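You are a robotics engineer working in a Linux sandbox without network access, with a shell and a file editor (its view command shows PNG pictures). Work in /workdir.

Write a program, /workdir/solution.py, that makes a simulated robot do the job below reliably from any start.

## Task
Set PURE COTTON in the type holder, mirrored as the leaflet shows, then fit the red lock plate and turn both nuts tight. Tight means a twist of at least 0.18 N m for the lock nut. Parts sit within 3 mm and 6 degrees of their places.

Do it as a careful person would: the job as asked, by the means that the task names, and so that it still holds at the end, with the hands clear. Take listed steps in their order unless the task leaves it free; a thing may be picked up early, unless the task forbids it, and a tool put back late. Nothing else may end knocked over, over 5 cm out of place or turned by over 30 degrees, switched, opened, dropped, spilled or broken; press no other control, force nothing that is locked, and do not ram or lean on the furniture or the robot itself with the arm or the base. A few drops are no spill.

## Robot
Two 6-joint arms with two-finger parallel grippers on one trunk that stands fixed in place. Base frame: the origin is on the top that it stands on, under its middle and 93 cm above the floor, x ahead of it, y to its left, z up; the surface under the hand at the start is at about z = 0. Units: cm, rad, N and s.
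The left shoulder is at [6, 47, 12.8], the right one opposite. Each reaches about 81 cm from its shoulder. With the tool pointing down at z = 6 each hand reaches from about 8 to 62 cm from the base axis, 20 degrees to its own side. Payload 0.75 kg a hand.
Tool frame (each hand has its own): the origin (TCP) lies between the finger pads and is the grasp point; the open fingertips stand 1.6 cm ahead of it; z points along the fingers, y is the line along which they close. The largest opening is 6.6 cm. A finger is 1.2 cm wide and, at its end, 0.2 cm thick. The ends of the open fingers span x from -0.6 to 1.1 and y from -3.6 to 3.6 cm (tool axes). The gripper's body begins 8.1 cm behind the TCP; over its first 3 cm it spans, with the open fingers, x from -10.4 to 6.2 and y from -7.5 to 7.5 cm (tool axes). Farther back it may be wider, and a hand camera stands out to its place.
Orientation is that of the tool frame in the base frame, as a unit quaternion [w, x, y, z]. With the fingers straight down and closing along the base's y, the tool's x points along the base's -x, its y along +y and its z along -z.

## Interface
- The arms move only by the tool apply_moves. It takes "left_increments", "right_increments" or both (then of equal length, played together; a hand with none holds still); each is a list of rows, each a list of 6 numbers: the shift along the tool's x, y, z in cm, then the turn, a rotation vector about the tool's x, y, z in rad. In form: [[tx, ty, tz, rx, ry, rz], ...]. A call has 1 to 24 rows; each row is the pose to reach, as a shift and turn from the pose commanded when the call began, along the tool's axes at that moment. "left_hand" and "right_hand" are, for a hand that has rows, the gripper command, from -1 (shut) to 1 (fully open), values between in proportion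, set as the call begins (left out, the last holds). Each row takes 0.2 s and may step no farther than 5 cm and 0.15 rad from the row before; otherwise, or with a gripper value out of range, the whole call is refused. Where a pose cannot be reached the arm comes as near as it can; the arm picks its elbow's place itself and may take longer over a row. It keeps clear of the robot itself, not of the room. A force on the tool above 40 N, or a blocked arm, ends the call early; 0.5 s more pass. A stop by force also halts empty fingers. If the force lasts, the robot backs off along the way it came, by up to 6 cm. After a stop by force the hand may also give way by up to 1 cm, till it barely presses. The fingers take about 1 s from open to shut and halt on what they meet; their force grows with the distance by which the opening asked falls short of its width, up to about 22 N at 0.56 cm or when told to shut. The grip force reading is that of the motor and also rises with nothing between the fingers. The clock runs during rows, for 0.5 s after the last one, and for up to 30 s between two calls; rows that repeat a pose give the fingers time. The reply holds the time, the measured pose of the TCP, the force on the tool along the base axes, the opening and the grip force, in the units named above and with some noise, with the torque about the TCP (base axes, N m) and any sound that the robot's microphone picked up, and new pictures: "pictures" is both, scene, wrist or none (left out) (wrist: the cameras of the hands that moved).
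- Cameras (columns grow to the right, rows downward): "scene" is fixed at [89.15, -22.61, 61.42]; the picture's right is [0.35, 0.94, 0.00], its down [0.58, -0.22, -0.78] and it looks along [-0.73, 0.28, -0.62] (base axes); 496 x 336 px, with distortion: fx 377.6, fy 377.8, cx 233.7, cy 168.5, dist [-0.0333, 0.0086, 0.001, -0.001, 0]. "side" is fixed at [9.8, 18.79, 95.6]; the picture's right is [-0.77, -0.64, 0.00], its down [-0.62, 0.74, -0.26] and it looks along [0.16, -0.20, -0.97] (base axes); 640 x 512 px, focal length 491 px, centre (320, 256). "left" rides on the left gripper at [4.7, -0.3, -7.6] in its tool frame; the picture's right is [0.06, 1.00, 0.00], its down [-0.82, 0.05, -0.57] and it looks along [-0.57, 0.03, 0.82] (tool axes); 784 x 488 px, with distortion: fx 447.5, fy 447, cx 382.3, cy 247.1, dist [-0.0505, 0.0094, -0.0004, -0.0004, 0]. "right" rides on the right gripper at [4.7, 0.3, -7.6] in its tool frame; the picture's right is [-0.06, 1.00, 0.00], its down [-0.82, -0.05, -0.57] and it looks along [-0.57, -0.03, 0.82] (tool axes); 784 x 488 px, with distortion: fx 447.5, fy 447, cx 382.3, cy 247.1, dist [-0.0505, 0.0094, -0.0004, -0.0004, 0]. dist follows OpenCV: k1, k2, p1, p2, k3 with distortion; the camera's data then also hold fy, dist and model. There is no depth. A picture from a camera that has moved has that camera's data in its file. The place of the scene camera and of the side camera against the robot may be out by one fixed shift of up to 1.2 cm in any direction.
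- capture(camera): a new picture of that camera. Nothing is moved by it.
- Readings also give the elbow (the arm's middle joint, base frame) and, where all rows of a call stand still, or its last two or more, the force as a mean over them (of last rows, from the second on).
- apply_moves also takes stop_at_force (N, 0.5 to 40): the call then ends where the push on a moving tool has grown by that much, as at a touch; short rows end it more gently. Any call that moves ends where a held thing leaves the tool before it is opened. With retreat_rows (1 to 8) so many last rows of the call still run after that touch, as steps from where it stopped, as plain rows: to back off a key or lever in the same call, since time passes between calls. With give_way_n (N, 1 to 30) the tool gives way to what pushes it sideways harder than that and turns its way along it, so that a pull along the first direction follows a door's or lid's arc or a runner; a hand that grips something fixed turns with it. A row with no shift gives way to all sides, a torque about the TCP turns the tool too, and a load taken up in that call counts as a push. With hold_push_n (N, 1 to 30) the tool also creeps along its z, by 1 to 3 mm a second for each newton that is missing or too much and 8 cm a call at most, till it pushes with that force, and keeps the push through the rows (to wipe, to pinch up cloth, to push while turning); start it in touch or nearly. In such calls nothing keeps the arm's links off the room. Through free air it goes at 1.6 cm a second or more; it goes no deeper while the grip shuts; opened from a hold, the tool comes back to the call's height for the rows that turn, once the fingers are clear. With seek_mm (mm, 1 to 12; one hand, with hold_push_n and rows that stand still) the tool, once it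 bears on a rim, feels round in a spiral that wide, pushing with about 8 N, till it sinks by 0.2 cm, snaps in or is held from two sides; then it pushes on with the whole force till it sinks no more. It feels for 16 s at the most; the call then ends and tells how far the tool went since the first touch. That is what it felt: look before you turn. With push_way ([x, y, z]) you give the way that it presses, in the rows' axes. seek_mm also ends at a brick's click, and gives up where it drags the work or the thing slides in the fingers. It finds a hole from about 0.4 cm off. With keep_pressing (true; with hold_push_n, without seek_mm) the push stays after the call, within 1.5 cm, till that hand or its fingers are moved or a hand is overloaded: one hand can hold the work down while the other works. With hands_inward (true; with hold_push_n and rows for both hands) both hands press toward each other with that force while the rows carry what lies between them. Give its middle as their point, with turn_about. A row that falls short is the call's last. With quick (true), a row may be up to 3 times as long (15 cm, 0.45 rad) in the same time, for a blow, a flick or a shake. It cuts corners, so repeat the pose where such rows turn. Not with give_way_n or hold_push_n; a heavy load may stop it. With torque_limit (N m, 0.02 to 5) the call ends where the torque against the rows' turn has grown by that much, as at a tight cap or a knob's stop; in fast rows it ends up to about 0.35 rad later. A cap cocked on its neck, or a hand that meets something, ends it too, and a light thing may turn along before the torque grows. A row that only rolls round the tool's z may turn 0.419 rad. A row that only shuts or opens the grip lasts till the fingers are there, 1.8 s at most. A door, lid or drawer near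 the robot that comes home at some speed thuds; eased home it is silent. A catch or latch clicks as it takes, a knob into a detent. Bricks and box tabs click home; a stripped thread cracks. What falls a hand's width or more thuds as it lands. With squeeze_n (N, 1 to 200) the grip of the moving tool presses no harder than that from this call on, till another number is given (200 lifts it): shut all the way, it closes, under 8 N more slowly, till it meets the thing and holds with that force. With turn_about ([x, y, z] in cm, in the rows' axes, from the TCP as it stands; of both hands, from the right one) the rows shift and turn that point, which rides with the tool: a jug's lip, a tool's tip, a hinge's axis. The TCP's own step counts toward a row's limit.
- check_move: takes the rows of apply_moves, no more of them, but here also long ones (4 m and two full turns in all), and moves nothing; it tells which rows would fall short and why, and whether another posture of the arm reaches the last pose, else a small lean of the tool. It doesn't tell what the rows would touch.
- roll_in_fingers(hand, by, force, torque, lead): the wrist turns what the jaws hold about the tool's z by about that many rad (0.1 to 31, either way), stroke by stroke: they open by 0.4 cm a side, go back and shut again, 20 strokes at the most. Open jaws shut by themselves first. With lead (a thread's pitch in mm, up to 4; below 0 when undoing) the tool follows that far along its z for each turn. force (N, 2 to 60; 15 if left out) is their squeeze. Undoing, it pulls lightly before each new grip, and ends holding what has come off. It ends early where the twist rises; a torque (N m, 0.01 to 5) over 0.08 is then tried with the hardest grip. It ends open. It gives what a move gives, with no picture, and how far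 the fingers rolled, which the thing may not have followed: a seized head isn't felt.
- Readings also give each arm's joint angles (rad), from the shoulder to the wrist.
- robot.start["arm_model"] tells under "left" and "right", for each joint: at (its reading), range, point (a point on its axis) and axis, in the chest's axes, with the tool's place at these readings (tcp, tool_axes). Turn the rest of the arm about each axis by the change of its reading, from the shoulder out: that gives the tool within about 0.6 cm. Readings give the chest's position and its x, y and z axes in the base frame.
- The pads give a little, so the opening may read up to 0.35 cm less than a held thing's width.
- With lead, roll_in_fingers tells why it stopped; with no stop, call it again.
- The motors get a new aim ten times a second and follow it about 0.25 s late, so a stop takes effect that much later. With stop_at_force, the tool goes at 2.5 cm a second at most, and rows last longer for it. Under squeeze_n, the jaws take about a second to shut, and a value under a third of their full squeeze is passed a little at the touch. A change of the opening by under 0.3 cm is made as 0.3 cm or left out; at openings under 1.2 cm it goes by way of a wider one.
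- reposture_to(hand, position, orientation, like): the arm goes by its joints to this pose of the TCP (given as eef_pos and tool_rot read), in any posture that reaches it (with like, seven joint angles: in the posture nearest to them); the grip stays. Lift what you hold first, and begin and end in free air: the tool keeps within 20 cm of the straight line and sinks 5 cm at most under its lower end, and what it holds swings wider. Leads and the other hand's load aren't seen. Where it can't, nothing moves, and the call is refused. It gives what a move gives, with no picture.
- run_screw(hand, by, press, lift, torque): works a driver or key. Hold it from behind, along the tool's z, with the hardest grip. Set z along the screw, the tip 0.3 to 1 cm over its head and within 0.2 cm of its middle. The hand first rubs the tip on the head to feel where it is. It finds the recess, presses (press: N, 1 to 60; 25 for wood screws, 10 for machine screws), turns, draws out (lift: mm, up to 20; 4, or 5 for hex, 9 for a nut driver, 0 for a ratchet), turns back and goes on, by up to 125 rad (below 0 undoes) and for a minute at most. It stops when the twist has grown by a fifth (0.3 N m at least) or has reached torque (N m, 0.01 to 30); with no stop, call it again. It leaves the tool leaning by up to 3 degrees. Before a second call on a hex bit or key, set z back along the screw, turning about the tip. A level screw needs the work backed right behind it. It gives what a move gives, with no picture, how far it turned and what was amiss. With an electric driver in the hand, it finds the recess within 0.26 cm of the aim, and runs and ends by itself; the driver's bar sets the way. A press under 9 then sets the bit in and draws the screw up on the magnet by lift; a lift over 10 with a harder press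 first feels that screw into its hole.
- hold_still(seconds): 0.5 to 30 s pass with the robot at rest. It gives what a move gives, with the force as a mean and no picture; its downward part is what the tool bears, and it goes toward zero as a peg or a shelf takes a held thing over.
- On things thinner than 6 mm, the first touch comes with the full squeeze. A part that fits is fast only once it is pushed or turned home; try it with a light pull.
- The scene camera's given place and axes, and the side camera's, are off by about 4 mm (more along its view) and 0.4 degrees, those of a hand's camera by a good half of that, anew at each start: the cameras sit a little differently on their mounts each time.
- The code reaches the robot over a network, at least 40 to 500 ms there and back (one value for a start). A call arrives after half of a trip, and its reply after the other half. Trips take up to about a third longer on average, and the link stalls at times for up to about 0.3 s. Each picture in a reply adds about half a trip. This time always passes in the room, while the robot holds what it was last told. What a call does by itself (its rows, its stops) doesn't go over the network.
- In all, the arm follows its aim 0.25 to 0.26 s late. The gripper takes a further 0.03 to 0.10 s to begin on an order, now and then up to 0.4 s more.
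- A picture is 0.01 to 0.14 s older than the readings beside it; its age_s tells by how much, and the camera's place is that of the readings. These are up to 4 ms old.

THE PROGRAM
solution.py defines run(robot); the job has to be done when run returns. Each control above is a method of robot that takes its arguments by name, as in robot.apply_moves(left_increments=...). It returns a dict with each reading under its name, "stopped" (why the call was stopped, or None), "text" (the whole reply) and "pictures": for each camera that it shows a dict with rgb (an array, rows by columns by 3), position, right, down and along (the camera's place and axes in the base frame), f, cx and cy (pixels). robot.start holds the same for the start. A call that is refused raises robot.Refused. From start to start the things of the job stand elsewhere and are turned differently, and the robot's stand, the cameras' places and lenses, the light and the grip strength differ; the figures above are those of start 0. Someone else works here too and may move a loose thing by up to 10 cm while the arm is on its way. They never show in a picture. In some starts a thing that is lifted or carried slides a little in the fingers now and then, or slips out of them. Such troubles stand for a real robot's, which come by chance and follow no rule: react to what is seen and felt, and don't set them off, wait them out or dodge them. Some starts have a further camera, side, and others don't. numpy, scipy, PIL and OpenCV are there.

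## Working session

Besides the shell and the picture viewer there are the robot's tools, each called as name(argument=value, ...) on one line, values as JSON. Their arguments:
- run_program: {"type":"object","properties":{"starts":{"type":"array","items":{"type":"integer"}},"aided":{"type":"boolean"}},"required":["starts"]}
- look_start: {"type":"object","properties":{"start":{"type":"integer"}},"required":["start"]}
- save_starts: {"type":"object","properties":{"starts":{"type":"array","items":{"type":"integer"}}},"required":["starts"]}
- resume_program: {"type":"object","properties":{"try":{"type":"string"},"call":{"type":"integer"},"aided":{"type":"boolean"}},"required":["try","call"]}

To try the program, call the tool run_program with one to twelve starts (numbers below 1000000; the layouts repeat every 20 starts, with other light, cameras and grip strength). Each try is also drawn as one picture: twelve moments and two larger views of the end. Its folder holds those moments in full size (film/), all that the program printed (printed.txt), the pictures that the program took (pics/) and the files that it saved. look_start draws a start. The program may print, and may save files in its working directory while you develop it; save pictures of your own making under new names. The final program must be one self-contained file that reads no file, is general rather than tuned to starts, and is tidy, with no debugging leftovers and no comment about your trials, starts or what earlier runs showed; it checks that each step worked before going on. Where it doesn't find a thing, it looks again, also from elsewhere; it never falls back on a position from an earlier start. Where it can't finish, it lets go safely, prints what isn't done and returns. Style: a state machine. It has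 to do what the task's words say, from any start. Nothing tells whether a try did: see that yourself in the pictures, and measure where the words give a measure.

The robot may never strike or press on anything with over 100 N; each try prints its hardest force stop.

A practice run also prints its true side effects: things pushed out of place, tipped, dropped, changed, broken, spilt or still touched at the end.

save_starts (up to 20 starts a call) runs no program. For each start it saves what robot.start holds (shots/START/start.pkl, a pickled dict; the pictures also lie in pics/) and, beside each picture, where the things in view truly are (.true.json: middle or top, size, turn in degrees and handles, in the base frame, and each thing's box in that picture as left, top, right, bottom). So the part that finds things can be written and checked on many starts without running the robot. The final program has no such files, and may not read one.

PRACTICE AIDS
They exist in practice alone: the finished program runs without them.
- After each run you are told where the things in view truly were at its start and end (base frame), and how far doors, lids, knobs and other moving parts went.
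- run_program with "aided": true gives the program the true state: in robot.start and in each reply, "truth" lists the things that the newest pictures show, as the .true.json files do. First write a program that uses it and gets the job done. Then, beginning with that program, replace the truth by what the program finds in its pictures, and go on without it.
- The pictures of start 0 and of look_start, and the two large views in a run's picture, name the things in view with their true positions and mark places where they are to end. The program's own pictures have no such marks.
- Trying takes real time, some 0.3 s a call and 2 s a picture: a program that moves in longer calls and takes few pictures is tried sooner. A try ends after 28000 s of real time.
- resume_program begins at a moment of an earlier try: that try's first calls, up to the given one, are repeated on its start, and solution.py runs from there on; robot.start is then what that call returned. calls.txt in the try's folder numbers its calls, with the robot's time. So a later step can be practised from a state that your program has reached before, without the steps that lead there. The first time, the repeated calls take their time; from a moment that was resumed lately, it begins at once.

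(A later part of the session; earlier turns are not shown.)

```bash
cd /workdir; ls; ls src dev runs; cat runs/007_start13/printed.txt | cut -c1-260
```

```text
dev
pics
runs
shots
solution.py
src
start0
view
dev:
__pycache__
base.py
cal1.pkl
cal1.py
cal2.py
crop.py
exp.py
fing.py
fith.py
fith2.py
fith3.py
lib.py
mont.py
sheet.py
summ.py
t1.py
t10.py
t11.py
t12.py
t13.py
t14.py
t15.py
t2.py
t3.py
t4.py
t5.py
t6.py
t7.py
t8.py
t9.py
vis0.py

runs:
002_start1
003_start1
004_start1
005_start13
006_start13
007_start13

src:
a_geom.py
b_shapes.py
c_vision.py
e_arm.py
mount left True
mount right True
cal right reach 66 9 score 0.91 True miss [-0.48  0.03 -0.2  -0.4   2.93 -0.94] holder [ 25.29  -2.31 -33.23]
cal right reach 18 0 score 0.85 True miss [ 0.06 -0.05 -0.01 -0.2  -0.16 -0.21] holder [ 25.31  -2.36 -33.27]
cal right reach 24 0 score 0.93 True miss [-0.12  0.01  0.04 -0.4   0.31  0.15] holder [ 25.36  -2.38 -32.54]
cal right reach 17 0 score 0.95 True miss [-0.01 -0.03 -0.02  0.   -0.04  0.23] holder [ 25.36  -2.39 -32.41]
cal right reach 12 0 score 0.92 True miss [-0.04 -0.12 -0.02 -0.27  0.26 -0.05] holder [ 25.33  -2.38 -32.3 ]
cal right reach 13 0 score 0.93 True miss [-0.06 -0.01 -0.04 -0.14  0.4  -0.05] holder [ 25.34  -2.39 -32.16]
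0 -20
over t=29.0 F=[1.9, 5.2, 4.1] gap=6.6 gf=0.1 lag=[-0.18  0.17  0.88] err=[-0.18  0.17  0.89] [ 0.43 -0.14  0.34] 
0.9313995948211764 [-0.36  0.41  0.11]
at t=30.7 F=[-4.0, -9.3, 2.1] gap=6.6 gf=0.0 lag=[0.17 0.05 0.58] err=[ 0.35 -0.12  0.2 ] [ 0.05 -0.17 -0.27] 
at t=31.7 F=[4.8, 7.0, 3.8] gap=6.6 gf=0.1 lag=[ 0.19 -0.04  0.42] err=[ 0.03 -0.09 -0.16] [-0.18  0.08 -0.32] 
at t=32.6 F=[-3.0, -6.1, 3.3] gap=6.6 gf=0.0 lag=[ 0.23 -0.09  0.41] err=[ 0.04 -0.04 -0.17] [-0.09 -0.04 -0.19] 
shut t=34.6 F=[1.5, 3.0, 4.1] gap=4.85 gf=22.8 lag=[0.16 0.04 0.41] err=[-0.03  0.08 -0.17] [ 0.07 -0.29  0.17] 
up t=36.2 F=[-3.4, -8.1, -4.5] gap=4.85 gf=23.2 lag=[-0.05 -0.16 -1.54] 
held 0.9187677936064145 [-0.02  0.01  0.03  0.06  0.45  0.08] [0.01 0.02 0.01 0.   0.01 0.  ] [0.36 0.02 1.9 ]
above right reach 13 0 score 0.80 True miss [-0.    0.06 -0.14  0.82 -0.06 -0.21] holder [ 25.34  -2.44 -31.89]
   rel [-0.09 -0.24  3.83 -1.31 -0.66  0.13] 0.93
servo [0.02 0.19 3.44 0.89 0.11 0.21] t=40.8 F=[1.4, 1.8, 5.2] gap=4.85 gf=23.2 lag=[-0.02  0.14  0.66] 
servo [ 0.08  0.06  2.64  0.32  0.13 -0.38] t=42.0 F=[1.2, 1.0, 3.2] gap=4.85 gf=22.8 lag=[0.08 0.14 0.7 ] 
servo [ 0.02 -0.12  2.39 -0.3   0.14  0.09] t=43.1 F=[-2.2, -4.4, 0.4] gap=4.85 gf=23.4 lag=[0.04 0.03 0.49] 
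servo [ 0.09 -0.08  2.36 -0.25  0.   -0.04] t=44.1 F=[-0.7, -2.5, 3.0] gap=4.85 gf=22.3 lag=[ 0.07 -0.08  0.46] 
near right reach 15 0 score 0.73 True miss [-0.02 -0.03 -0.01  0.2  -0.75 -0.36] holder [ 25.29  -2.43 -31.7 ]
   rel [ 0.22  0.07  2.3   0.31 -0.59 -0.82] 0.92
servo [-0.07  0.04  2.24  0.23 -0.13 -0.17] t=45.2 F=[-1.3, -0.8, 2.2] gap=4.85 gf=22.7 lag=[ 0.02 -0.    0.41] 
servo [-0.06 -0.03  2.18  0.04 -0.1   0.35] t=46.1 F=[-3.4, -4.6, 0.3] gap=4.85 gf=22.7 lag=[-0.05  0.    0.35] 
servo [-0.04 -0.03  2.16 -0.06 -0.02  0.21] t=47.1 F=[-2.7, -3.5, 1.5] gap=4.85 gf=22.9 lag=[-0.1   0.    0.33] 
servo [ 0.05 -0.05  2.15 -0.04  0.    0.11] t=48.1 F=[-3.1, -2.9, 0.4] gap=4.85 gf=22.6 lag=[-0.09 -0.06  0.32] 
down 2.3 [ 0.06 -0.04  2.11 -0.04  0.    0.11] t=49.0 F=[-4.9, -5.8, 0.1] gap=4.85 gf=23.0 lag=[-0.07 -0.13  0.28] 
down 2.0 [ 0.08 -0.    2.1   0.01  0.19 -0.38] t=50.0 F=[-3.7, -9.8, 1.4] gap=4.85 gf=22.6 lag=[ 0.   -0.18  0.38] 
down 1.7 [ 0.12  0.09  1.77 -0.03 -0.06 -0.49] t=50.9 F=[-0.8, -2.1, 3.5] gap=4.85 gf=22.9 lag=[ 0.15 -0.16  0.45] 
down 1.2 [ 0.1   0.14  1.43  0.1  -0.21 -0.06] t=52.1 F=[2.8, 0.4, 4.9] gap=4.85 gf=22.5 lag=[ 0.3  -0.09  0.68] 
down 0.8 [ 0.11  0.14  0.8   0.37  0.   -0.04] t=53.2 F=[3.3, 2.8, 3.2] gap=4.85 gf=23.5 lag=[ 0.46 -0.04  0.67] 
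down right reach 16 0 score 0.59 False miss [-0.03  0.   -0.05  0.65 -0.4  -0.  ] holder [ 25.29  -2.43 -31.7 ]
   rel [ 0.06  0.08  0.81 -0.24  0.64 -0.06] 0.85
open t=55.6 F=[1.9, 1.5, 0.9] gap=5.78 gf=0.0 lag=[ 0.7  -0.19  0.63] 
over t=59.8 F=[2.8, 1.8, 5.1] gap=4.22 gf=0.0 lag=[0.15 0.35 0.6 ] err=[0.15 0.35 0.6 ] [ 0.81 -0.37 -0.38] 
0.7571437111654873 [-0.26  0.31  0.2 ]
at t=61.3 F=[3.2, 1.6, 5.7] gap=4.22 gf=0.0 lag=[0.18 0.18 0.67] err=[ 0.04 -0.17  0.57] [0.24 0.01 0.08] 
at t=62.2 F=[-0.3, -1.6, 4.0] gap=4.22 gf=0.2 lag=[0.14 0.15 0.62] err=[-0.04 -0.03 -0.05] [-0.25  0.12  0.06] 
at t=63.2 F=[-2.0, -2.8, 3.0] gap=4.22 gf=0.0 lag=[0.05 0.16 0.53] err=[-0.1   0.01 -0.14] [-0.25  0.12  0.06] 
shut t=65.2 F=[6.9, 4.2, 10.8] gap=2.34 gf=23.1 lag=[0.08 0.18 0.5 ] err=[-0.07  0.03 -0.17] [-0.29 -0.04  0.05] 
up t=66.7 F=[-0.8, -0.3, -7.8] gap=2.34 gf=22.9 lag=[-0.31 -0.12 -1.69] 
held 0.7655284853528218 [ 0.17  0.02 -0.14  0.13 -2.37  0.  ] [0.05 0.02 0.07 0.02 0.02 0.03] [-0.18  0.02  2.04]
above right reach 14 0 score 0.65 True miss [ 0.1  -0.03  0.02  0.48 -0.25 -0.01] holder [ 25.32  -2.44 -31.5 ]
   rel [ 0.03 -0.1   3.28 -0.39 -0.07 -0.37] 0.79
servo [ 0.04 -0.03  2.   -0.4  -0.6   0.09] t=70.5 F=[2.0, 2.2, 4.6] gap=2.34 gf=23.7 lag=[0.21 0.06 0.63] 
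servo [-0.05  0.14  1.55  0.04  0.06 -0.08] t=71.5 F=[-2.8, -4.4, 0.7] gap=2.34 gf=23.5 lag=[0.07 0.07 0.48] 
servo [-0.08  0.09  1.44  0.11  0.15  0.07] t=72.4 F=[-4.4, -7.1, -1.2] gap=2.34 gf=22.6 lag=[-0.05  0.04  0.37] 
servo [-0.02  0.03  1.31  0.15  0.4   0.07] t=73.4 F=[-8.2, -12.0, -2.0] gap=2.34 gf=23.6 lag=[-0.07  0.05  0.24] 
near right reach 13 0 score 0.56 False miss [ 0.05 -0.02  0.15  0.67  0.99  0.19] holder [ 25.32  -2.44 -31.5 ]
   rel [0.02 0.26 1.19 1.24 0.5  0.36] 0.81
servo [ 0.15 -0.08  1.12  0.32  0.18  0.38] t=74.5 F=[4.7, 7.4, 6.8] gap=2.34 gf=22.8 lag=[0.09 0.15 0.19] 
servo [ 0.14 -0.1   1.12  0.07  0.06 -0.12] t=75.5 F=[6.9, 12.0, 6.8] gap=2.34 gf=23.0 lag=[0.24 0.24 0.19] 
servo [ 0.14 -0.09  1.12 -0.15 -0.47 -0.19] t=76.5 F=[8.6, 13.2, 7.4] gap=2.34 gf=23.1 lag=[0.38 0.33 0.19] 
servo [-0.06 -0.02  1.08 -0.26 -0.39 -0.29] t=77.4 F=[9.3, 13.0, 6.3] gap=2.34 gf=22.9 lag=[0.36 0.26 0.15] 
down 1.4 [-0.36  0.07  1.11 -0.04  0.3  -0.03] t=78.4 F=[-1.8, -4.7, -0.2] gap=2.34 gf=22.7 lag=[ 0.16 -0.03  0.18] 
down 1.2 [-0.18  0.05  1.17 -0.07  0.45  0.14] t=79.4 F=[-7.7, -13.0, -1.9] gap=2.34 gf=23.0 lag=[ 0.05 -0.16  0.24] 
down 1.0 [-0.01  0.13  1.15  0.08  0.07 -0.03] t=80.3 F=[-4.8, -8.2, 1.2] gap=2.34 gf=23.1 lag=[-0.07 -0.12  0.38] 
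down 0.8 [ 0.15  0.17  1.06  0.2  -0.16  0.12] t=81.3 F=[-4.0, -4.8, 6.1] gap=2.34 gf=23.0 lag=[-0.17  0.08  0.64] 
CONTACT
down right reach 14 0 score 0.79 True miss [ 0.15 -0.09  0.06  0.22 -0.53 -0.11] holder [ 25.35  -2.42 -31.38]
   rel [ 0.11 -0.04  1.16 -1.46 -0.99 -0.44] 0.76
['time: 152.8', 'right_eef_pos: [31.05, -8.74, 4.64]', 'right_tool_rot: [0.026, 0.853, 0.521, -0.017]', 'right_contact_force: [0.9, -0.5, 2.0]', 'right_mean force: [0.28, -0.24, 2.46]', 'right_wrist_torque: [0.2, -0.12, -0.02]', 'right_finger_gap: 6.6', 'right
roll [ -0.06  -0.35  -0.38  10.67  -1.89 176.99] t=152.8 F=[0.9, -0.5, 2.0] gap=6.6 gf=0.0 lag=[0. 0. 0.] 
[{'name': 'type holder', 'centre': [25.7, -2.6, 2.7], 'size': [17.8, 9.2, 3.1], 'yaw': -32.0, 'tilt': 0, 'foot_top_z': [1.1, 4.2]}, {'name': 'lock nut', 'centre': [30.4, -8.7, 4.2], 'size': [2.5, 2.5, 1.3], 'yaw': 12.0, 'tilt': 0, 'foot_top_z': [3.6, 4.9]}, {'
['time: 186.2', 'right_eef_pos: [30.53, -8.69, 4.79]', 'right_tool_rot: [0.028, 0.766, 0.642, -0.026]', 'right_contact_force: [2.6, 5.4, 1.9]', 'right_wrist_torque: [-0.31, 0.12, 0.03]', 'right_finger_gap: 2.38', 'right_grip_force: 13.6', 'right_joint angles: 
roll [  -0.25    0.08   -0.22  -10.86    1.63 -163.42] t=186.2 F=[2.6, 5.4, 1.9] gap=2.38 gf=13.6 lag=[0. 0. 0.] the arm has no room for the strokes
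[{'name': 'type holder', 'centre': [25.8, -2.6, 2.7], 'size': [17.8, 9.2, 3.1], 'yaw': -31.0, 'tilt': 0, 'foot_top_z': [1.1, 4.2]}, {'name': 'lock nut', 'centre': [30.5, -8.7, 4.2], 'size': [2.5, 2.5, 1.3], 'yaw': 10.0, 'tilt': 0, 'foot_top_z': [3.6, 4.9]}, {'
```

```bash
cd /workdir; cat src/a_geom.py src/b_shapes.py
```

```text
"""Set PURE COTTON in the type holder, fit the lock plate and tighten both nuts.

Lengths are in cm and angles in rad. A pose is a 4x4 matrix. The arms' readings are corrected by a
model that is fitted to pictures of the holder; every grasp and every fit is guided by the hand's camera.
"""
import itertools

import cv2
import numpy as np
from scipy.spatial.transform import Rotation

X, Y, Z = np.eye(3)
DEG = np.pi / 180


# ---------------------------------------------------------------- geometry

def rot(vector):
    return cv2.Rodrigues(np.asarray(vector, float))[0]


def rotvec(matrix):
    return Rotation.from_matrix(matrix).as_rotvec()


def pose(rotation=np.eye(3), position=(0, 0, 0)):
    out = np.eye(4)
    out[:3, :3] = rotation
    out[:3, 3] = position
    return out


def shift(x, y, z):
    return pose(position=(x, y, z))


def flat_pose(x, y, z, yaw):
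    return pose(rot(Z * yaw), (x, y, z))


def inv(T):
    return pose(T[:3, :3].T, -T[:3, :3].T @ T[:3, 3])


def apply(T, points):
    return np.asarray(points, float) @ T[:3, :3].T + T[:3, 3]


def twist_to_pose(twist):
    return pose(rot(twist[3:]), twist[:3])


def pose_to_twist(T):
    return np.r_[T[:3, 3], rotvec(T[:3, :3])]


def yaw_of(T):
    return np.arctan2(T[1, 0], T[0, 0])


def tilt_of(T):
    return np.arccos(np.clip(T[2, 2], -1, 1))


def unit(vector):
    return vector / (np.linalg.norm(vector, axis=-1, keepdims=True) + 1e-12)


def norm(vector):
    return np.linalg.norm(vector, axis=-1)


def wrap(angle, period=2 * np.pi):
    return (angle + period / 2) % period - period / 2


def turn_between(a, b):
    """The shortest rotation that takes direction a to direction b."""
    axis = np.cross(a, b)
    return rot(unit(axis) * np.arctan2(norm(axis), np.dot(a, b)))


def corners(low, high):
    return np.array(list(itertools.product(*zip(low, high))), float)


def box_distance(points, low, high):
    """Signed distance of points from an axis-aligned box."""
    d = np.maximum(np.asarray(low) - points, points - np.asarray(high))
    return norm(np.maximum(d, 0)) + np.minimum(d.max(-1), 0)


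# ---------------------------------------------------------------- the parts and the hand

class Shape:
    """Edge points with their directions, solid boxes that hide them, and upright round posts."""

    def __init__(self, lines=(), boxes=(), rings=(), posts=(), cover=None, spacing=0.25):
        self.boxes, self.posts = list(boxes), list(posts)
        self.cover = self.boxes if cover is None else cover
        points, tangents = [np.zeros((0, 3))], [np.zeros((0, 3))]
        for a, b in lines:
            a, b = np.array(a, float), np.array(b, float)
            count = max(1, int(round(norm(b - a) / spacing)))
            points.append(a + np.outer((np.arange(count) + 0.7) / (count + 0.4), b - a))
            tangents.append(np.tile(unit(b - a), (count, 1)))
        for centre, radius, count in rings:
            angles = np.arange(count) * 2 * np.pi / count
            points.append(centre + radius * np.c_[np.cos(angles), np.sin(angles), 0 * angles])
            tangents.append(np.c_[-np.sin(angles), np.cos(angles), 0 * angles])
        self.points, self.tangents = np.vstack(points), np.vstack(tangents)

    def outline(self, eye):
        points, tangents = [self.points], [self.tangents]
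        for x, y, radius, low, high in self.posts:
            to_eye = (eye - (x, y, 0)) * (1, 1, 0)
            if norm(to_eye) > 1.3 * radius:
                angle = np.arccos(radius / norm(to_eye))
                for side in (-1, 1):
                    foot = (x, y, 0) + rot(Z * side * angle) @ unit(to_eye) * radius
                    points.append(foot + np.outer(np.linspace(low, high, 6), Z))
                    tangents.append(np.tile(Z, (6, 1)))
        return np.vstack(points), np.vstack(tangents)


def box_lines(low, high):
    points = corners(low, high)
    return [(a, b) for a, b in itertools.combinations(points, 2) if (a != b).sum() == 1]


def holder_shape(length=8.88, width=4.6, wall=1.96, wall_back=-8.8, outer=4.49):
    lines = [((x, -outer, wall), (x, outer, wall)) for x in (wall_back, WALL_X)]
    lines += [((RAIL_END, -1.06, z), (RAIL_END, 1.06, z)) for z in (FLOOR, RAIL)]
    boxes = [((-length, -width, 0), (length, width, FLOOR)), ((wall_back, -outer, 0), (WALL_X, outer, wall)),
             ((WALL_X, -1.06, 0), (RAIL_END, 1.06, RAIL)),
             ((WALL_X, 3.45, 0), (RAIL_END, outer, RAIL)), ((WALL_X, -outer, 0), (RAIL_END, -3.45, RAIL))]
    for s in (1, -1):
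        lines += [((s * length, -width, z), (s * length, width, z)) for z in (0, FLOOR)]
        lines += [((-length, s * width, z), (length, s * width, z)) for z in (0, FLOOR)]
        lines += [((WALL_X, s * y, z), (RAIL_END, s * y, z))
                  for y, z in ((outer, RAIL), (3.455, RAIL), (1.06, RAIL), (3.41, FLOOR), (1.1, FLOOR))]
        lines += [((RAIL_END, s * y, FLOOR), (RAIL_END, s * y, RAIL)) for y in (3.45, 1.06)]
        lines += [((RAIL_END, s * 3.45, z), (RAIL_END, s * outer, z)) for z in (FLOOR, RAIL)]
        lines += [((WALL_X, s * 1.1, FLOOR), (WALL_X, s * 3.41, FLOOR))]
    return Shape(lines, boxes, posts=[(STUD_X, s * STUD_Y, 0.285, FLOOR + 0.5, 2.9) for s in (1, -1)], spacing=0.35)


def arc(x, y, half_width, half_height, first, last):
    angles = np.linspace(first, last, 25) * DEG
    return list(zip(x + half_width * np.cos(angles), y + half_height * np.sin(angles)))


def glyph_picture(strokes, per_cm):
    """A type's face, 3 cm square with y running down the rows: 1 on the raised strokes, 0 elsewhere."""
    picture = np.zeros((300, 300), np.uint8)
    for line in strokes:
        line = np.array(line, float)
        side = unit(np.gradient(line, axis=0))[:, ::-1] * (0.145, -0.145)
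        for quad in np.stack([line[:-1] + side[:-1], line[1:] + side[1:], line[1:] - side[1:], line[:-1] - side[:-1]], 1):
            cv2.fillConvexPoly(picture, np.int32(np.round(quad * 1600 + 149.5 * 16)), 1, cv2.LINE_8, 4)
    picture[:60] = picture[240:] = 0
    return cv2.resize(picture.astype(np.float32), (3 * per_cm,) * 2, interpolation=cv2.INTER_AREA)


class Kind:
    """What is known about one sort of part. Its frame lies in the middle of its foot."""

    def __init__(self, name, size, shape, period=2 * np.pi):
        self.name, self.size, self.shape, self.period = name, np.array(size), shape, period
        self.low, self.high = self.size * (-0.5, -0.5, 0), self.size * (0.5, 0.5, 1)
        self.middle = self.size * (0, 0, 0.5)


def type_kind(name, width, strokes, period=2 * np.pi):
    low, high = (-width / 2, -TYPE_BODY / 2, 0), (width / 2, TYPE_BODY / 2, TYPE_SHOULDER)
    lines = box_lines(low, high)
    for contour in cv2.findContours(glyph_picture(strokes, 100).astype(np.uint8), cv2.RETR_LIST, cv2.CHAIN_APPROX_NONE)[0]:
        points = (cv2.approxPolyDP(contour, 1.5, True)[:, 0] - 149.5) / 100
        points = np.c_[points, np.full(len(points), TYPE_HEIGHT)]
        lines += [(a, b) for a, b in zip(points, np.roll(points, 1, 0)) if norm(a - b) > 0.1]
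    kind = Kind(name, (width, TYPE_BODY, TYPE_HEIGHT), Shape(lines, [(low, high)], spacing=0.2), period)
    kind.glyph = glyph_picture(strokes, 40)
    return kind


def plate_kind(half_width=2.45, half_length=4.5, height=0.9, pad=2.75):
    boxes = [((-half_width, -half_length, 0), (half_width, half_length, height))]
    lines = box_lines(*boxes[0]) + [((-pad, s * 1.25, 0.85), (-pad, s * 3.25, 0.85)) for s in (1, -1)]
    holes = [((PLATE_HOLE_X, s * STUD_Y, height), 0.36, 16) for s in (1, -1)]
    return Kind('lock plate', (2 * half_width, 2 * half_length, height), Shape(lines, boxes, holes))


def nut_kind(radius=1.23, height=1.3):
    boxes = [((-x, -y, 0), (x, y, height - 0.05)) for x, y in arc(0, 0, radius, radius, 0, 90)[2::4]]
    rings = [((0, 0, height - 0.06), radius, 40), ((0, 0, 0.12), radius, 28), ((0, 0, height), 0.355, 16)]
    return Kind('lock nut', (2.5, 2.5, height), Shape([], boxes, rings, [(0, 0, radius, 0.2, height - 0.2)]), 1e-6)


MAT_TOP, MAT_SIZE = 1.12, np.array([33., 46.])
TYPE_BODY, TYPE_SHOULDER, TYPE_HEIGHT, PLATE_HOLE_X = 2.2, 2.12, 2.3, 0.9

# The holder's x runs from its end wall to its studs; heights count from its underside.
FLOOR, RAIL, WALL_X, RAIL_END, ROW_Y = 1.0, 1.9, -8.0, 3.32, 2.257
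STUD_X, STUD_Y, STUD_TOP = 7.2, 2.8, 3.1
HOLDER, PLATE, NUT = holder_shape(), plate_kind(), nut_kind()

# The mirrored glyphs, as the middle lines of their strokes.
TYPES = {kind.name: kind for kind in [
    type_kind('diamond', 2.1, [[(-0.355 + d, 0.36 + d), (0.355 + d, -0.36 + d)] for d in (-0.255, -0.085, 0.085, 0.255)], np.pi),
    type_kind('E', 1.6, [[(0.5, -0.9), (0.5, 0.9)], [(-0.65, 0.75), (0.5, 0.75)], [(-0.52, 0), (0.5, 0)],
                         [(-0.65, -0.75), (0.5, -0.75)]]),
    type_kind('R', 1.8, [[(0.6, -0.9), (0.6, 0.9)], [(0.6, 0.75)] + arc(-0.22, 0.365, 0.385, 0.385, 90, 270) + [(0.6, -0.02)],
                         [(0.03, -0.05), (-0.68, -1.0)]]),
    type_kind('U', 2.0, [[(-0.69, 0.9)] + arc(0, -0.15, 0.69, 0.6, 180, 360) + [(0.69, 0.9)]]),
    type_kind('P', 1.7, [[(0.55, -0.9), (0.55, 0.9)], [(0.55, 0.75)] + arc(-0.13, 0.33, 0.42, 0.42, 90, 270) + [(0.55, -0.09)]]),
    type_kind('N', 1.9, [[(-0.65, -0.9), (-0.65, 0.9)], [(0.65, -0.9), (0.65, 0.9)], [(-0.63, -0.87), (0.63, 0.87)]], np.pi),
    type_kind('O', 2.0, [arc(0, 0, 0.73, 0.75, -10, 190), arc(0, 0, 0.73, 0.75, 170, 370)], np.pi),
    type_kind('T', 1.7, [[(-0.7, 0.75), (0.7, 0.75)], [(0, -0.9), (0, 0.75)]]),
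    type_kind('C', 1.8, [arc(-0.06, 0, 0.69, 0.75, -135, 135)])]}

# Each row from the holder's end wall toward the studs, and the side of the holder that it is on.
ROWS = [(['diamond', 'E', 'R', 'U', 'P', 'diamond'], 1), (list('NOTTOC'), -1)]


# In the tool frame. A finger's y is counted outward from its pad.
TIP = np.array([0.3, 0, 1.62])
CAMERA_MOUNT = {'left': twist_to_pose([4.7, -0.3, -7.6, -0.4902, -0.4608, 1.4595]),
                'right': twist_to_pose([4.7, 0.3, -7.6, -0.4685, -0.4977, 1.5744])}
FINGER_EDGES = np.array([[(0.88, 0.31, 1.38), (1.42, 1.43, -1.3)], [(0.55, 0, 1.63), (-0.05, 0, 1.57)],
                         [(-0.34, 0.04, 1.05), (-2.12, 0.52, -4)]])
FINGER_SOLIDS = [np.array([(0.85, 0, 1.65), (0.85, 0.25, 1.6), (-0.22, 0, 1.6), (1.88, 2.35, -3.5), (1.9, 0.25, -3.5),
                           (-2.3, 0.55, -4.6), (-2.3, 3, -4.6), (1.5, 0.4, -5.5)]),
                 corners((0, 0.7, -6), (2.2, 3.7, -4.05))]


def on_fingers(points, gap):
    """Points of one finger as they stand on both at this opening."""
    return [(np.asarray(points) + (0, gap / 2, 0)) * (1, side, 1) for side in (1, -1)]
```

```bash
cd /workdir; cat src/c_vision.py src/e_arm.py
```

```text
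# ---------------------------------------------------------------- pictures and edge fitting

class View:
    """One undistorted picture. `pose` is the camera's (axes: right, down, along) in the base frame."""

    def __init__(self, picture):
        self.K = np.array([[picture['f'], 0, picture['cx']], [0, picture.get('fy', picture['f']), picture['cy']], [0, 0, 1.]])
        self.focal = np.array([self.K[0, 0], self.K[1, 1]])
        self.rgb = cv2.undistort(np.ascontiguousarray(picture['rgb']), self.K, np.array(picture.get('dist', np.zeros(5)), float))
        self.size = np.array(self.rgb.shape[1::-1])
        u, _, vt = np.linalg.svd(np.c_[picture['right'], picture['down'], picture['along']])
        self.pose = pose(u @ vt, picture['position'])
        self.tone = np.sqrt(self.rgb.astype(np.float32) + 12)
        self.clear = np.zeros(self.rgb.shape[:2], np.uint8)
        self.clear[4:-4, 4:-4] = 1
        self._strength = None

    def pixels(self, in_camera):
        return in_camera[..., :2] / np.maximum(in_camera[..., 2:], 0.3) * self.focal + self.K[:2, 2]

    def project(self, points):
        return self.pixels(apply(inv(self.pose), points))

    def on_plane(self, pixels, z):
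        rays = (np.atleast_2d(pixels) - self.K[:2, 2]) / self.focal
        rays = np.c_[rays, np.ones(len(rays))] @ self.pose[:3, :3].T
        return self.pose[:3, 3] + rays * ((z - self.pose[2, 3]) / np.minimum(rays[:, 2:], -1e-3))

    def sample(self, image, pixels):
        grid = np.asarray(pixels, np.float32).reshape(-1, pixels.shape[-2], 2)
        out = cv2.remap(image, grid, None, cv2.INTER_LINEAR, borderMode=cv2.BORDER_REPLICATE)
        return out.reshape(pixels.shape[:-1] + image.shape[2:])

    def sees(self, pixels):
        at = np.clip(np.round(pixels), 0, self.size - 1).astype(int)
        return self.clear[at[..., 1], at[..., 0]] > 0

    def hide(self, in_camera, margin=4):
        hull = cv2.convexHull(np.clip(self.pixels(in_camera), -5000, 5000).astype(np.int32))
        cv2.fillConvexPoly(self.clear, hull, 0)
        cv2.polylines(self.clear, [hull], True, 0, 2 * margin)

    def edge_maps(self):
        """Half-size maps of how much like an edge each spot is, for eight directions of the edge's normal."""
        if self._strength is None:
            small = cv2.pyrDown(self.tone)
            gx, gy = cv2.Sobel(small, cv2.CV_32F, 1, 0) / 8, cv2.Sobel(small, cv2.CV_32F, 0, 1) / 8
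            maps = []
            for angle in np.arange(8) * np.pi / 8:
                c, s = np.float32(np.cos(angle)), np.float32(np.sin(angle))
                g = np.maximum(norm(gx * c + gy * s) - 0.7 * norm(gy * c - gx * s), 0)
                maps.append(cv2.GaussianBlur(cv2.dilate(g / (g + 0.35), np.ones((2, 2))), (0, 0), 1.2))
            self._strength = np.array(maps)
        return self._strength

    def find_edges(self, pixels, normals, reach):
        """Offset along each normal to the likeliest edge within reach, and that edge's strength."""
        steps = np.arange(-reach - 1.5, reach + 1.51, 0.5)
        line = pixels[:, None] + steps[:, None] * normals[:, None]
        side = np.c_[-normals[:, 1], normals[:, 0]][:, None]
        profile = sum(self.sample(self.tone, line + k * side) for k in (-1.5, 0, 1.5)) / 3
        slope = norm(profile[:, 4:] - profile[:, :-4])
        steps = steps[3:-3]
        before, here, after = slope[:, :-2], slope[:, 1:-1], slope[:, 2:]
        peaks = here * ((here >= after) & (here > before))
        best = (np.sqrt(peaks) * np.exp(-0.5 * (steps / (0.8 * reach)) ** 2)).argmax(1)
        at = np.arange(len(best)), best
        fine = 0.25 * (before[at] - after[at]) / np.minimum(before[at] - 2 * here[at] + after[at], -1e-6)
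        return steps[best] + np.clip(fine, -0.5, 0.5), peaks[at]


class Body:
    """A shape at a pose, with how far (shift and turn along its own axes) a fit may move it.

    The pose is in the base frame, or in the camera's frame if the body is held.
    """

    def __init__(self, shape, T, spread=None, held=False):
        self.shape, self.pose, self.held = shape, T.copy(), held
        self.spread = np.maximum(np.zeros(6) if spread is None else spread, 1e-5)
        self.score, self.count, self.error = 0., 0, np.zeros(6)

    def in_camera(self, camera):
        return self.pose if self.held else inv(camera) @ self.pose


def blocked(eye, points, boxes):
    rays = points - eye
    rays = np.where(abs(rays) < 1e-9, 1e-9, rays)
    out = np.zeros(len(points), bool)
    for low, high in boxes:
        a, b = (np.add(low, 0.015) - eye) / rays, (np.subtract(high, 0.015) - eye) / rays
        out |= np.maximum(np.minimum(a, b).max(1), 0) < np.minimum(np.maximum(a, b).min(1), 1)
    return out


def visible_edges(view, camera, body, others):
    """The body's edge points that the camera can see: own coordinates, pixels and picture normals."""
    T = body.in_camera(camera)
    eye = inv(T)[:3, 3]
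    points, tangents = body.shape.outline(eye)
    seen = apply(T, points)
    pixels = view.pixels(seen)
    along = view.pixels(seen + 0.01 * tangents @ T[:3, :3].T) - pixels
    good = (seen[:, 2] > 2) & view.sees(pixels) & (norm(along) * seen[:, 2] > 0.002 * view.focal[0])
    good &= ~blocked(eye, points, body.shape.boxes)
    for other in others:
        if other is not body and good.any():
            back = inv(other.in_camera(camera))
            good[good] = ~blocked(back[:3, 3], apply(back, seen[good]), other.shape.cover)
    along = unit(along[good])
    return points[good], pixels[good], np.c_[along[:, 1], -along[:, 0]]


def fit(view, bodies, camera_spread=None, reaches=(6, 4, 3, 2), camera=None, cover=()):
    """Move the bodies and the camera so that the model's edges lie on the picture's.

    Sets each body's pose, score (share of its edges found) and error; returns the camera's pose and
    the information matrix of that pose which the picture gave.
    """
    camera = view.pose if camera is None else camera
    spreads = [np.full(6, 1e-5) if camera_spread is None else camera_spread] + [b.spread for b in bodies]
    prior = np.diag(np.concatenate(spreads) ** -2.)
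    moved = np.zeros(len(prior))
    info = np.zeros_like(prior)
    everything = list(bodies) + list(cover)
    for reach in reaches:
        matches = []
        for body in bodies:
            points, pixels, normals = visible_edges(view, camera, body, everything)
            body.count = len(points)
            offset, strength = view.find_edges(pixels, normals, reach) if len(points) else (np.zeros(0), np.zeros(0))
            weight = np.clip((strength - 0.2) / 0.5, 0, 1)
            matches.append((points, pixels + offset[:, None] * normals, normals, weight))
        for _ in range(3):
            info[:] = 0
            pull = np.zeros(len(prior))
            for k, (body, (points, targets, normals, weight)) in enumerate(zip(bodies, matches)):
                T = body.in_camera(camera)
                seen = apply(T, points)
                miss = ((view.pixels(seen) - targets) * normals).sum(1)
                slope = normals * view.focal / seen[:, 2:]
                slope = np.c_[slope, -(slope * seen[:, :2]).sum(1) / seen[:, 2]]
                own = slope @ T[:3, :3]
                J = np.c_[-slope, -np.cross(seen, slope), own, np.cross(points, own)]
                if body.held:
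                    J[:, :6] = 0
                scale = max(0.6, reach / 4)
                w = weight / (1 + (miss / scale) ** 2) / (3 * scale) ** 2
                at = np.r_[:6, 6 * k + 6:6 * k + 12]
                info[np.ix_(at, at)] += J.T @ (J * w[:, None])
                pull[at] += J.T @ (w * miss)
                body.score = float((weight * np.exp(-0.5 * (miss / 1.1) ** 2)).sum() / max(len(points), 8))
            step = -np.linalg.solve(info + prior, pull + prior @ moved)
            moved += step
            camera = camera @ twist_to_pose(step[:6])
            for k, body in enumerate(bodies):
                body.pose = body.pose @ twist_to_pose(step[6 * k + 6:6 * k + 12])
    covariance = np.linalg.inv(info + prior)
    for k, body in enumerate(bodies):
        body.error = np.sqrt(np.diag(covariance))[6 * k + 6:6 * k + 12]
    return camera, np.linalg.inv(covariance[:6, :6]) - prior[:6, :6]


def best_shifts(view, pixels, normals, reach, rolls=(0,), keep=3):
    """The rolls (about the picture's centre) and shifts that put most of these edge points on edges."""
    maps = view.edge_maps()
    steps = np.arange(-(reach // 3), reach // 3 + 1) * 3.
    grid = np.stack(np.meshgrid(steps, steps), -1).reshape(-1, 2)
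    found = []
    for roll in rolls:
        turn = rot(Z * roll)[:2, :2]
        bins = np.round((np.arctan2(normals[:, 1], normals[:, 0]) + roll) / (np.pi / 8)).astype(int) % 8
        moved = (pixels - view.K[:2, 2]) @ turn.T + view.K[:2, 2] + grid[:, None]
        at = np.clip(np.round(moved / 2), 0, np.array(maps.shape[:0:-1]) - 1).astype(int)
        score = np.where(view.sees(moved), maps[bins, at[..., 1], at[..., 0]], 0.15).mean(1)
        table = score.reshape(len(steps), -1).astype(np.float32)
        for i in np.flatnonzero(table == cv2.dilate(table, np.ones((3, 3)))):
            found.append((score[i], roll, grid[i]))
    return sorted(found, key=lambda f: -f[0])[:keep]


def camera_guesses(view, bodies, reach, rolls=(0,), keep=3, cover=()):
    """Camera poses, turned a little from the view's, under which the bodies' edges meet the picture's."""
    edges = [visible_edges(view, view.pose, body, list(bodies) + list(cover)) for body in bodies]
    pixels, normals = np.vstack([e[1] for e in edges]), np.vstack([e[2] for e in edges])
    if len(pixels) < 8:
        return [view.pose]
    every = max(1, len(pixels) // 200)
    middle = pixels.mean(0) - view.K[:2, 2]
    out = []
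    for _, roll, by in best_shifts(view, pixels[::every], normals[::every], reach, rolls, keep):
        rolled = rot(Z * roll)[:2, :2] @ middle
        turn = turn_between(unit(np.r_[rolled / view.focal, 1]), unit(np.r_[(rolled + by) / view.focal, 1]))
        out.append(view.pose @ pose((turn @ rot(Z * roll)).T))
    return out


# ---------------------------------------------------------------- the arms

def turns(axis, angles):
    """Rotations about one of the coordinate axes, for an array of angles."""
    angles = np.asarray(angles, float)
    out = np.zeros(angles.shape + (3, 3))
    i, j = (axis + 1) % 3, (axis + 2) % 3
    out[..., axis, axis] = 1
    out[..., i, i] = out[..., j, j] = np.cos(angles)
    out[..., j, i] = np.sin(angles)
    out[..., i, j] = -out[..., j, i]
    return out


class Kinematics:
    """Closed-form kinematics of one arm; the left arm is the mirror image of the right."""
    JOINTS = [0, 1, 3, 4, 5, 6]
    TOOL_AXES = np.array([[0, 0, 1.], [0, 1, 0], [-1, 0, 0]])

    def __init__(self, side, start):
        model = start['arm_model'][side]
        points = np.array(model['point'])
        self.mirror = np.diag([1, -1 if side == 'left' else 1, 1, 1.])
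        self.shoulder = points[1] + start['chest position']
        upper = points[3] - points[1]
        self.upper, self.fore, self.hand = norm(upper), norm(points[5] - points[3]), norm(model['tcp'] - points[5])
        reach = turns(2, model['at'][0]).T @ self.mirror[:3, :3] @ upper
        self.crank = np.arctan2(reach[0], reach[2]) - model['at'][1]
        self.limits = np.array(model['range'])[self.JOINTS]

    def forward(self, q):
        upper = turns(2, q[0]) @ turns(1, q[1] + self.crank)
        fore = turns(2, q[0]) @ turns(1, q[1] + q[2] - np.pi / 2)
        tool = fore @ turns(0, q[3]) @ turns(1, q[4]) @ turns(0, q[5]) @ self.TOOL_AXES
        place = upper[:, 2] * self.upper + fore[:, 0] * self.fore + tool[:, 2] * self.hand
        return shift(*self.shoulder) @ self.mirror @ pose(tool, place) @ self.mirror

    def inverse(self, T):
        """Joint angles for one pose or an array of poses, and by how much the arm is short of stretched."""
        T = self.mirror @ shift(*-self.shoulder) @ T @ self.mirror
        wrist = T[..., :3, 3] - self.hand * T[..., :3, 2]
        swing, distance = np.arctan2(wrist[..., 1], wrist[..., 0]), norm(wrist)
        bend = np.arccos(np.clip((distance ** 2 - self.upper ** 2 - self.fore ** 2) / (2 * self.upper * self.fore), -1, 1))
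        lift = (np.arctan2(norm(wrist[..., :2]), wrist[..., 2]) - self.crank
                - np.arctan2(self.fore * np.sin(bend), self.upper + self.fore * np.cos(bend)))
        fore = turns(2, swing) @ turns(1, lift + bend + self.crank - np.pi / 2)
        M = np.swapaxes(fore, -1, -2) @ T[..., :3, :3] @ self.TOOL_AXES.T
        q = np.stack([swing, lift, bend + self.crank, np.arctan2(M[..., 1, 0], -M[..., 2, 0]),
                      np.arccos(np.clip(M[..., 0, 0], -1, 1)), np.arctan2(M[..., 0, 1], M[..., 0, 2])], -1)
        return q, self.upper + self.fore - distance


class Calibration:
    """Kalman filter over each arm's joint offsets and camera mount, and the holder's place on the mat."""
    PER_ARM = np.array([0.012, 0.015, 0.02, 0.05, 0.05, 0.05, 0.25, 0.25, 0.25, 0.005, 0.005, 0.005])
    PLAY = np.array([0.08, 0.08, 0.09, 0.007, 0.007, 0.005])

    def __init__(self):
        self.mean = np.zeros(27)
        self.covariance = np.diag(np.r_[self.PER_ARM, self.PER_ARM, 3, 3, 0.2] ** 2)

    def holder(self, mean=None):
        x, y, yaw = (self.mean if mean is None else mean)[24:]
        return flat_pose(x, y, MAT_TOP, yaw)

    def put_holder(self, T, spread):
        self.mean[24:] = T[0, 3], T[1, 3], yaw_of(T)
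        self.covariance[24:] = self.covariance[:, 24:] = 0
        self.loosen_holder(spread)

    def loosen_holder(self, spread):
        self.covariance[24:, 24:] += np.diag(np.array([spread, spread, spread / 10]) ** 2)

    def linearise(self, predict):
        """A predicted pose, and how it changes (along its own axes) with the filter's state."""
        base = predict(self.mean)
        back = inv(base)
        J = np.zeros((6, len(self.mean)))
        for k in range(len(self.mean)):
            D = (back @ predict(self.mean + 1e-5 * (np.arange(len(self.mean)) == k))) / 1e-5
            J[:, k] = D[0, 3], D[1, 3], D[2, 3], D[2, 1], D[0, 2], D[1, 0]
        return base, J

    def spread(self, predict):
        J = self.linearise(predict)[1]
        return np.sqrt(np.diag(J @ self.covariance @ J.T) + self.PLAY ** 2)

    def update(self, predict, measured, info, play, gate=40):
        """Take in a measured pose unless it is too far from the predicted one."""
        noise = np.linalg.inv(info + np.diag([0.1] * 3 + [10] * 3)) + np.diag(np.square(play))
        before = self.mean.copy()
        for _ in range(2):
            predicted, J = self.linearise(predict)
            miss = pose_to_twist(inv(predicted) @ measured) + J @ (self.mean - before)
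            total = J @ self.covariance @ J.T + noise
            if miss @ np.linalg.solve(total, miss) > gate:
                self.mean = before
                return False
            gain = self.covariance @ J.T @ np.linalg.inv(total)
            self.mean = before + gain @ miss
        self.covariance = self.covariance - gain @ total @ gain.T
        return True


class Arm:
    """One arm. Poses given to and returned by it are true ones, as far as the calibration knows."""
    FULL_GAP = 6.6

    def __init__(self, side, link, calibration):
        self.side, self.link, self.calibration = side, link, calibration
        self.kinematics = Kinematics(side, link.reading)
        self.first = 0 if side == 'left' else 12
        self.command = self.read_pose()
        self.opening = self.gap
        self.load = None

    def read(self, name):
        return self.link.reading[f'{self.side}_{name}']

    def read_pose(self):
        w, x, y, z = self.read('tool_rot')
        return pose(Rotation.from_quat([x, y, z, w]).as_matrix(), self.read('eef_pos'))

    def read_joints(self):
        return np.array(self.read('joint angles'))[Kinematics.JOINTS]

    @property
    def gap(self):
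        return self.read('finger_gap')

    def mount(self, mean=None):
        mean = self.calibration.mean if mean is None else mean
        return CAMERA_MOUNT[self.side] @ twist_to_pose(mean[self.first + 6:self.first + 12])

    def tool_model(self):
        """The tool's present true pose as a function of the calibration's state."""
        q = self.read_joints()
        rest = inv(self.kinematics.forward(q)) @ self.read_pose()
        return lambda mean: self.kinematics.forward(q + mean[self.first:self.first + 6]) @ rest

    @property
    def tool(self):
        return self.tool_model()(self.calibration.mean)

    def joints_for(self, T):
        q, slack = self.kinematics.inverse(T)
        return q - self.calibration.mean[self.first:self.first + 6], slack

    def as_read(self, T):
        return self.kinematics.forward(self.joints_for(T)[0])

    def can_reach(self, T, slack=1.2):
        q, left = self.joints_for(T)
        low, high = self.kinematics.limits.T
        return (left > slack) & (q > low + 0.13).all(-1) & (q < high - 0.13).all(-1) & (q[..., 4] > 0.3) & (abs(q[..., 3]) < 1.7)

    def path(self, a, b, step):
        """Poses from a to b: the tool goes straight and rolls the way that its last joint allows."""
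        roll = self.kinematics.inverse(a)[0][5], self.kinematics.inverse(b)[0][5]
        tip = rotvec(turn_between(a[:3, 2], b[:3, 2]))

        def at(t):
            T = pose(rot(tip * t) @ a[:3, :3], a[:3, 3] + t * (b[:3, 3] - a[:3, 3]))
            by = wrap(roll[0] + t * (roll[1] - roll[0]) - self.kinematics.inverse(T)[0][5])
            return T @ pose(rot(Z * by * self.kinematics.mirror[1, 1]))

        count = 1
        while True:
            poses = [at(t) for t in np.linspace(0, 1, count + 1)]
            steps = np.array([pose_to_twist(inv(u) @ v) for u, v in zip(poses, poses[1:])])
            over = max(norm(steps[:, :3]).max() / step, norm(steps[:, 3:]).max() / 0.14, abs(roll[1] - roll[0]) / count / 0.2)
            if over <= 1 or count > 90:
                return poses[1:]
            count = max(count + 1, int(np.ceil(count * over)))

    def play(self, poses, opening=None, **options):
        """Send commanded poses (as read) in as few calls as possible; returns the last reply."""
        if opening is not None:
            self.opening = opening
            options[f'{self.side}_hand'] = float(np.clip(2 * opening / self.FULL_GAP - 1, -1, 1))
        for first in range(0, len(poses), 20):
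            batch = poses[first:first + 20]
            options[f'{self.side}_increments'] = [pose_to_twist(inv(self.command) @ T).tolist() for T in batch]
            reply = self.link.call('apply_moves', **options)
            if reply['stopped'] or 'out of reach' in reply['text']:
                self.command = self.read_pose()
                break
            self.command = batch[-1]
        return reply

    def move(self, *targets, step=4., settle=1, **options):
        poses = [self.command]
        for target in targets:
            poses += self.path(poses[-1], self.as_read(target), step)
        return self.play(poses[1:] + poses[-1:] * settle, **options)

    def nudge(self, target, step=0.5, settle=1, **options):
        """Move the command by as much as the tool is off the target, but never upward.

        The shoulder sticks when it has to turn back, and the elbow then throws the tool sideways.
        """
        here, there = self.read_pose(), self.as_read(target)
        by = there[:3, 3] - here[:3, 3]
        by[2] = min(by[2], 0)
        goal = pose(there[:3, :3] @ here[:3, :3].T @ self.command[:3, :3], self.command[:3, 3] + by)
        return self.play(self.path(self.command, goal, step) + [goal] * settle, **options)

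    def lift(self, by, **options):
        """Go straight along `by`, first putting the command as far ahead of the tool as it was behind."""
        here = self.read_pose()
        lag = inv(self.command) @ here
        first = here @ lag if here[2, 3] > self.command[2, 3] else self.command
        return self.play([first] + self.path(first, shift(*by) @ first, 1.5), **options)

    def look(self):
        """A picture from the hand's camera, with its calibrated pose and the fingers masked out."""
        view = View(self.link.robot.capture(camera=self.side)['pictures'][self.side])
        tool, view.side = self.tool_model(), self.side
        view.camera_model = lambda mean: tool(mean) @ self.mount(mean)
        view.pose = view.camera_model(self.calibration.mean)
        self.hide_fingers(view)
        return view

    def hide_fingers(self, view):
        for solid in FINGER_SOLIDS:
            for points in on_fingers(solid, self.gap):
                view.hide(apply(inv(self.mount()), points))

    def calibrate_mount(self, picture):
        """Find where the camera sits from the outline of the open fingers."""
        view = View(picture)
        fingers = Body(Shape([line for lines in on_fingers(FINGER_EDGES, self.gap) for line in lines], spacing=0.15), np.eye(4))
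        spread = self.calibration.PER_ARM[6:]
        best = 0, None, None
        for offset in np.vstack([np.zeros(3), corners((-0.22,) * 3, (0.22,) * 3)]):
            mount, info = fit(view, [fingers], spread, (20, 12, 7, 4, 2), self.mount() @ shift(*offset))
            if fingers.score > best[0]:
                best = fingers.score, mount, info
        return best[0] > 0.7 and self.calibration.update(self.mount, best[1], best[2], [0.02, 0.02, 0.03, 0.002, 0.002, 0.002])


class Link:
    """The robot and its newest readings."""

    def __init__(self, robot):
        self.robot, self.reading = robot, robot.start

    def call(self, name, **arguments):
        self.reading = getattr(self.robot, name)(**arguments)
        return self.reading
```

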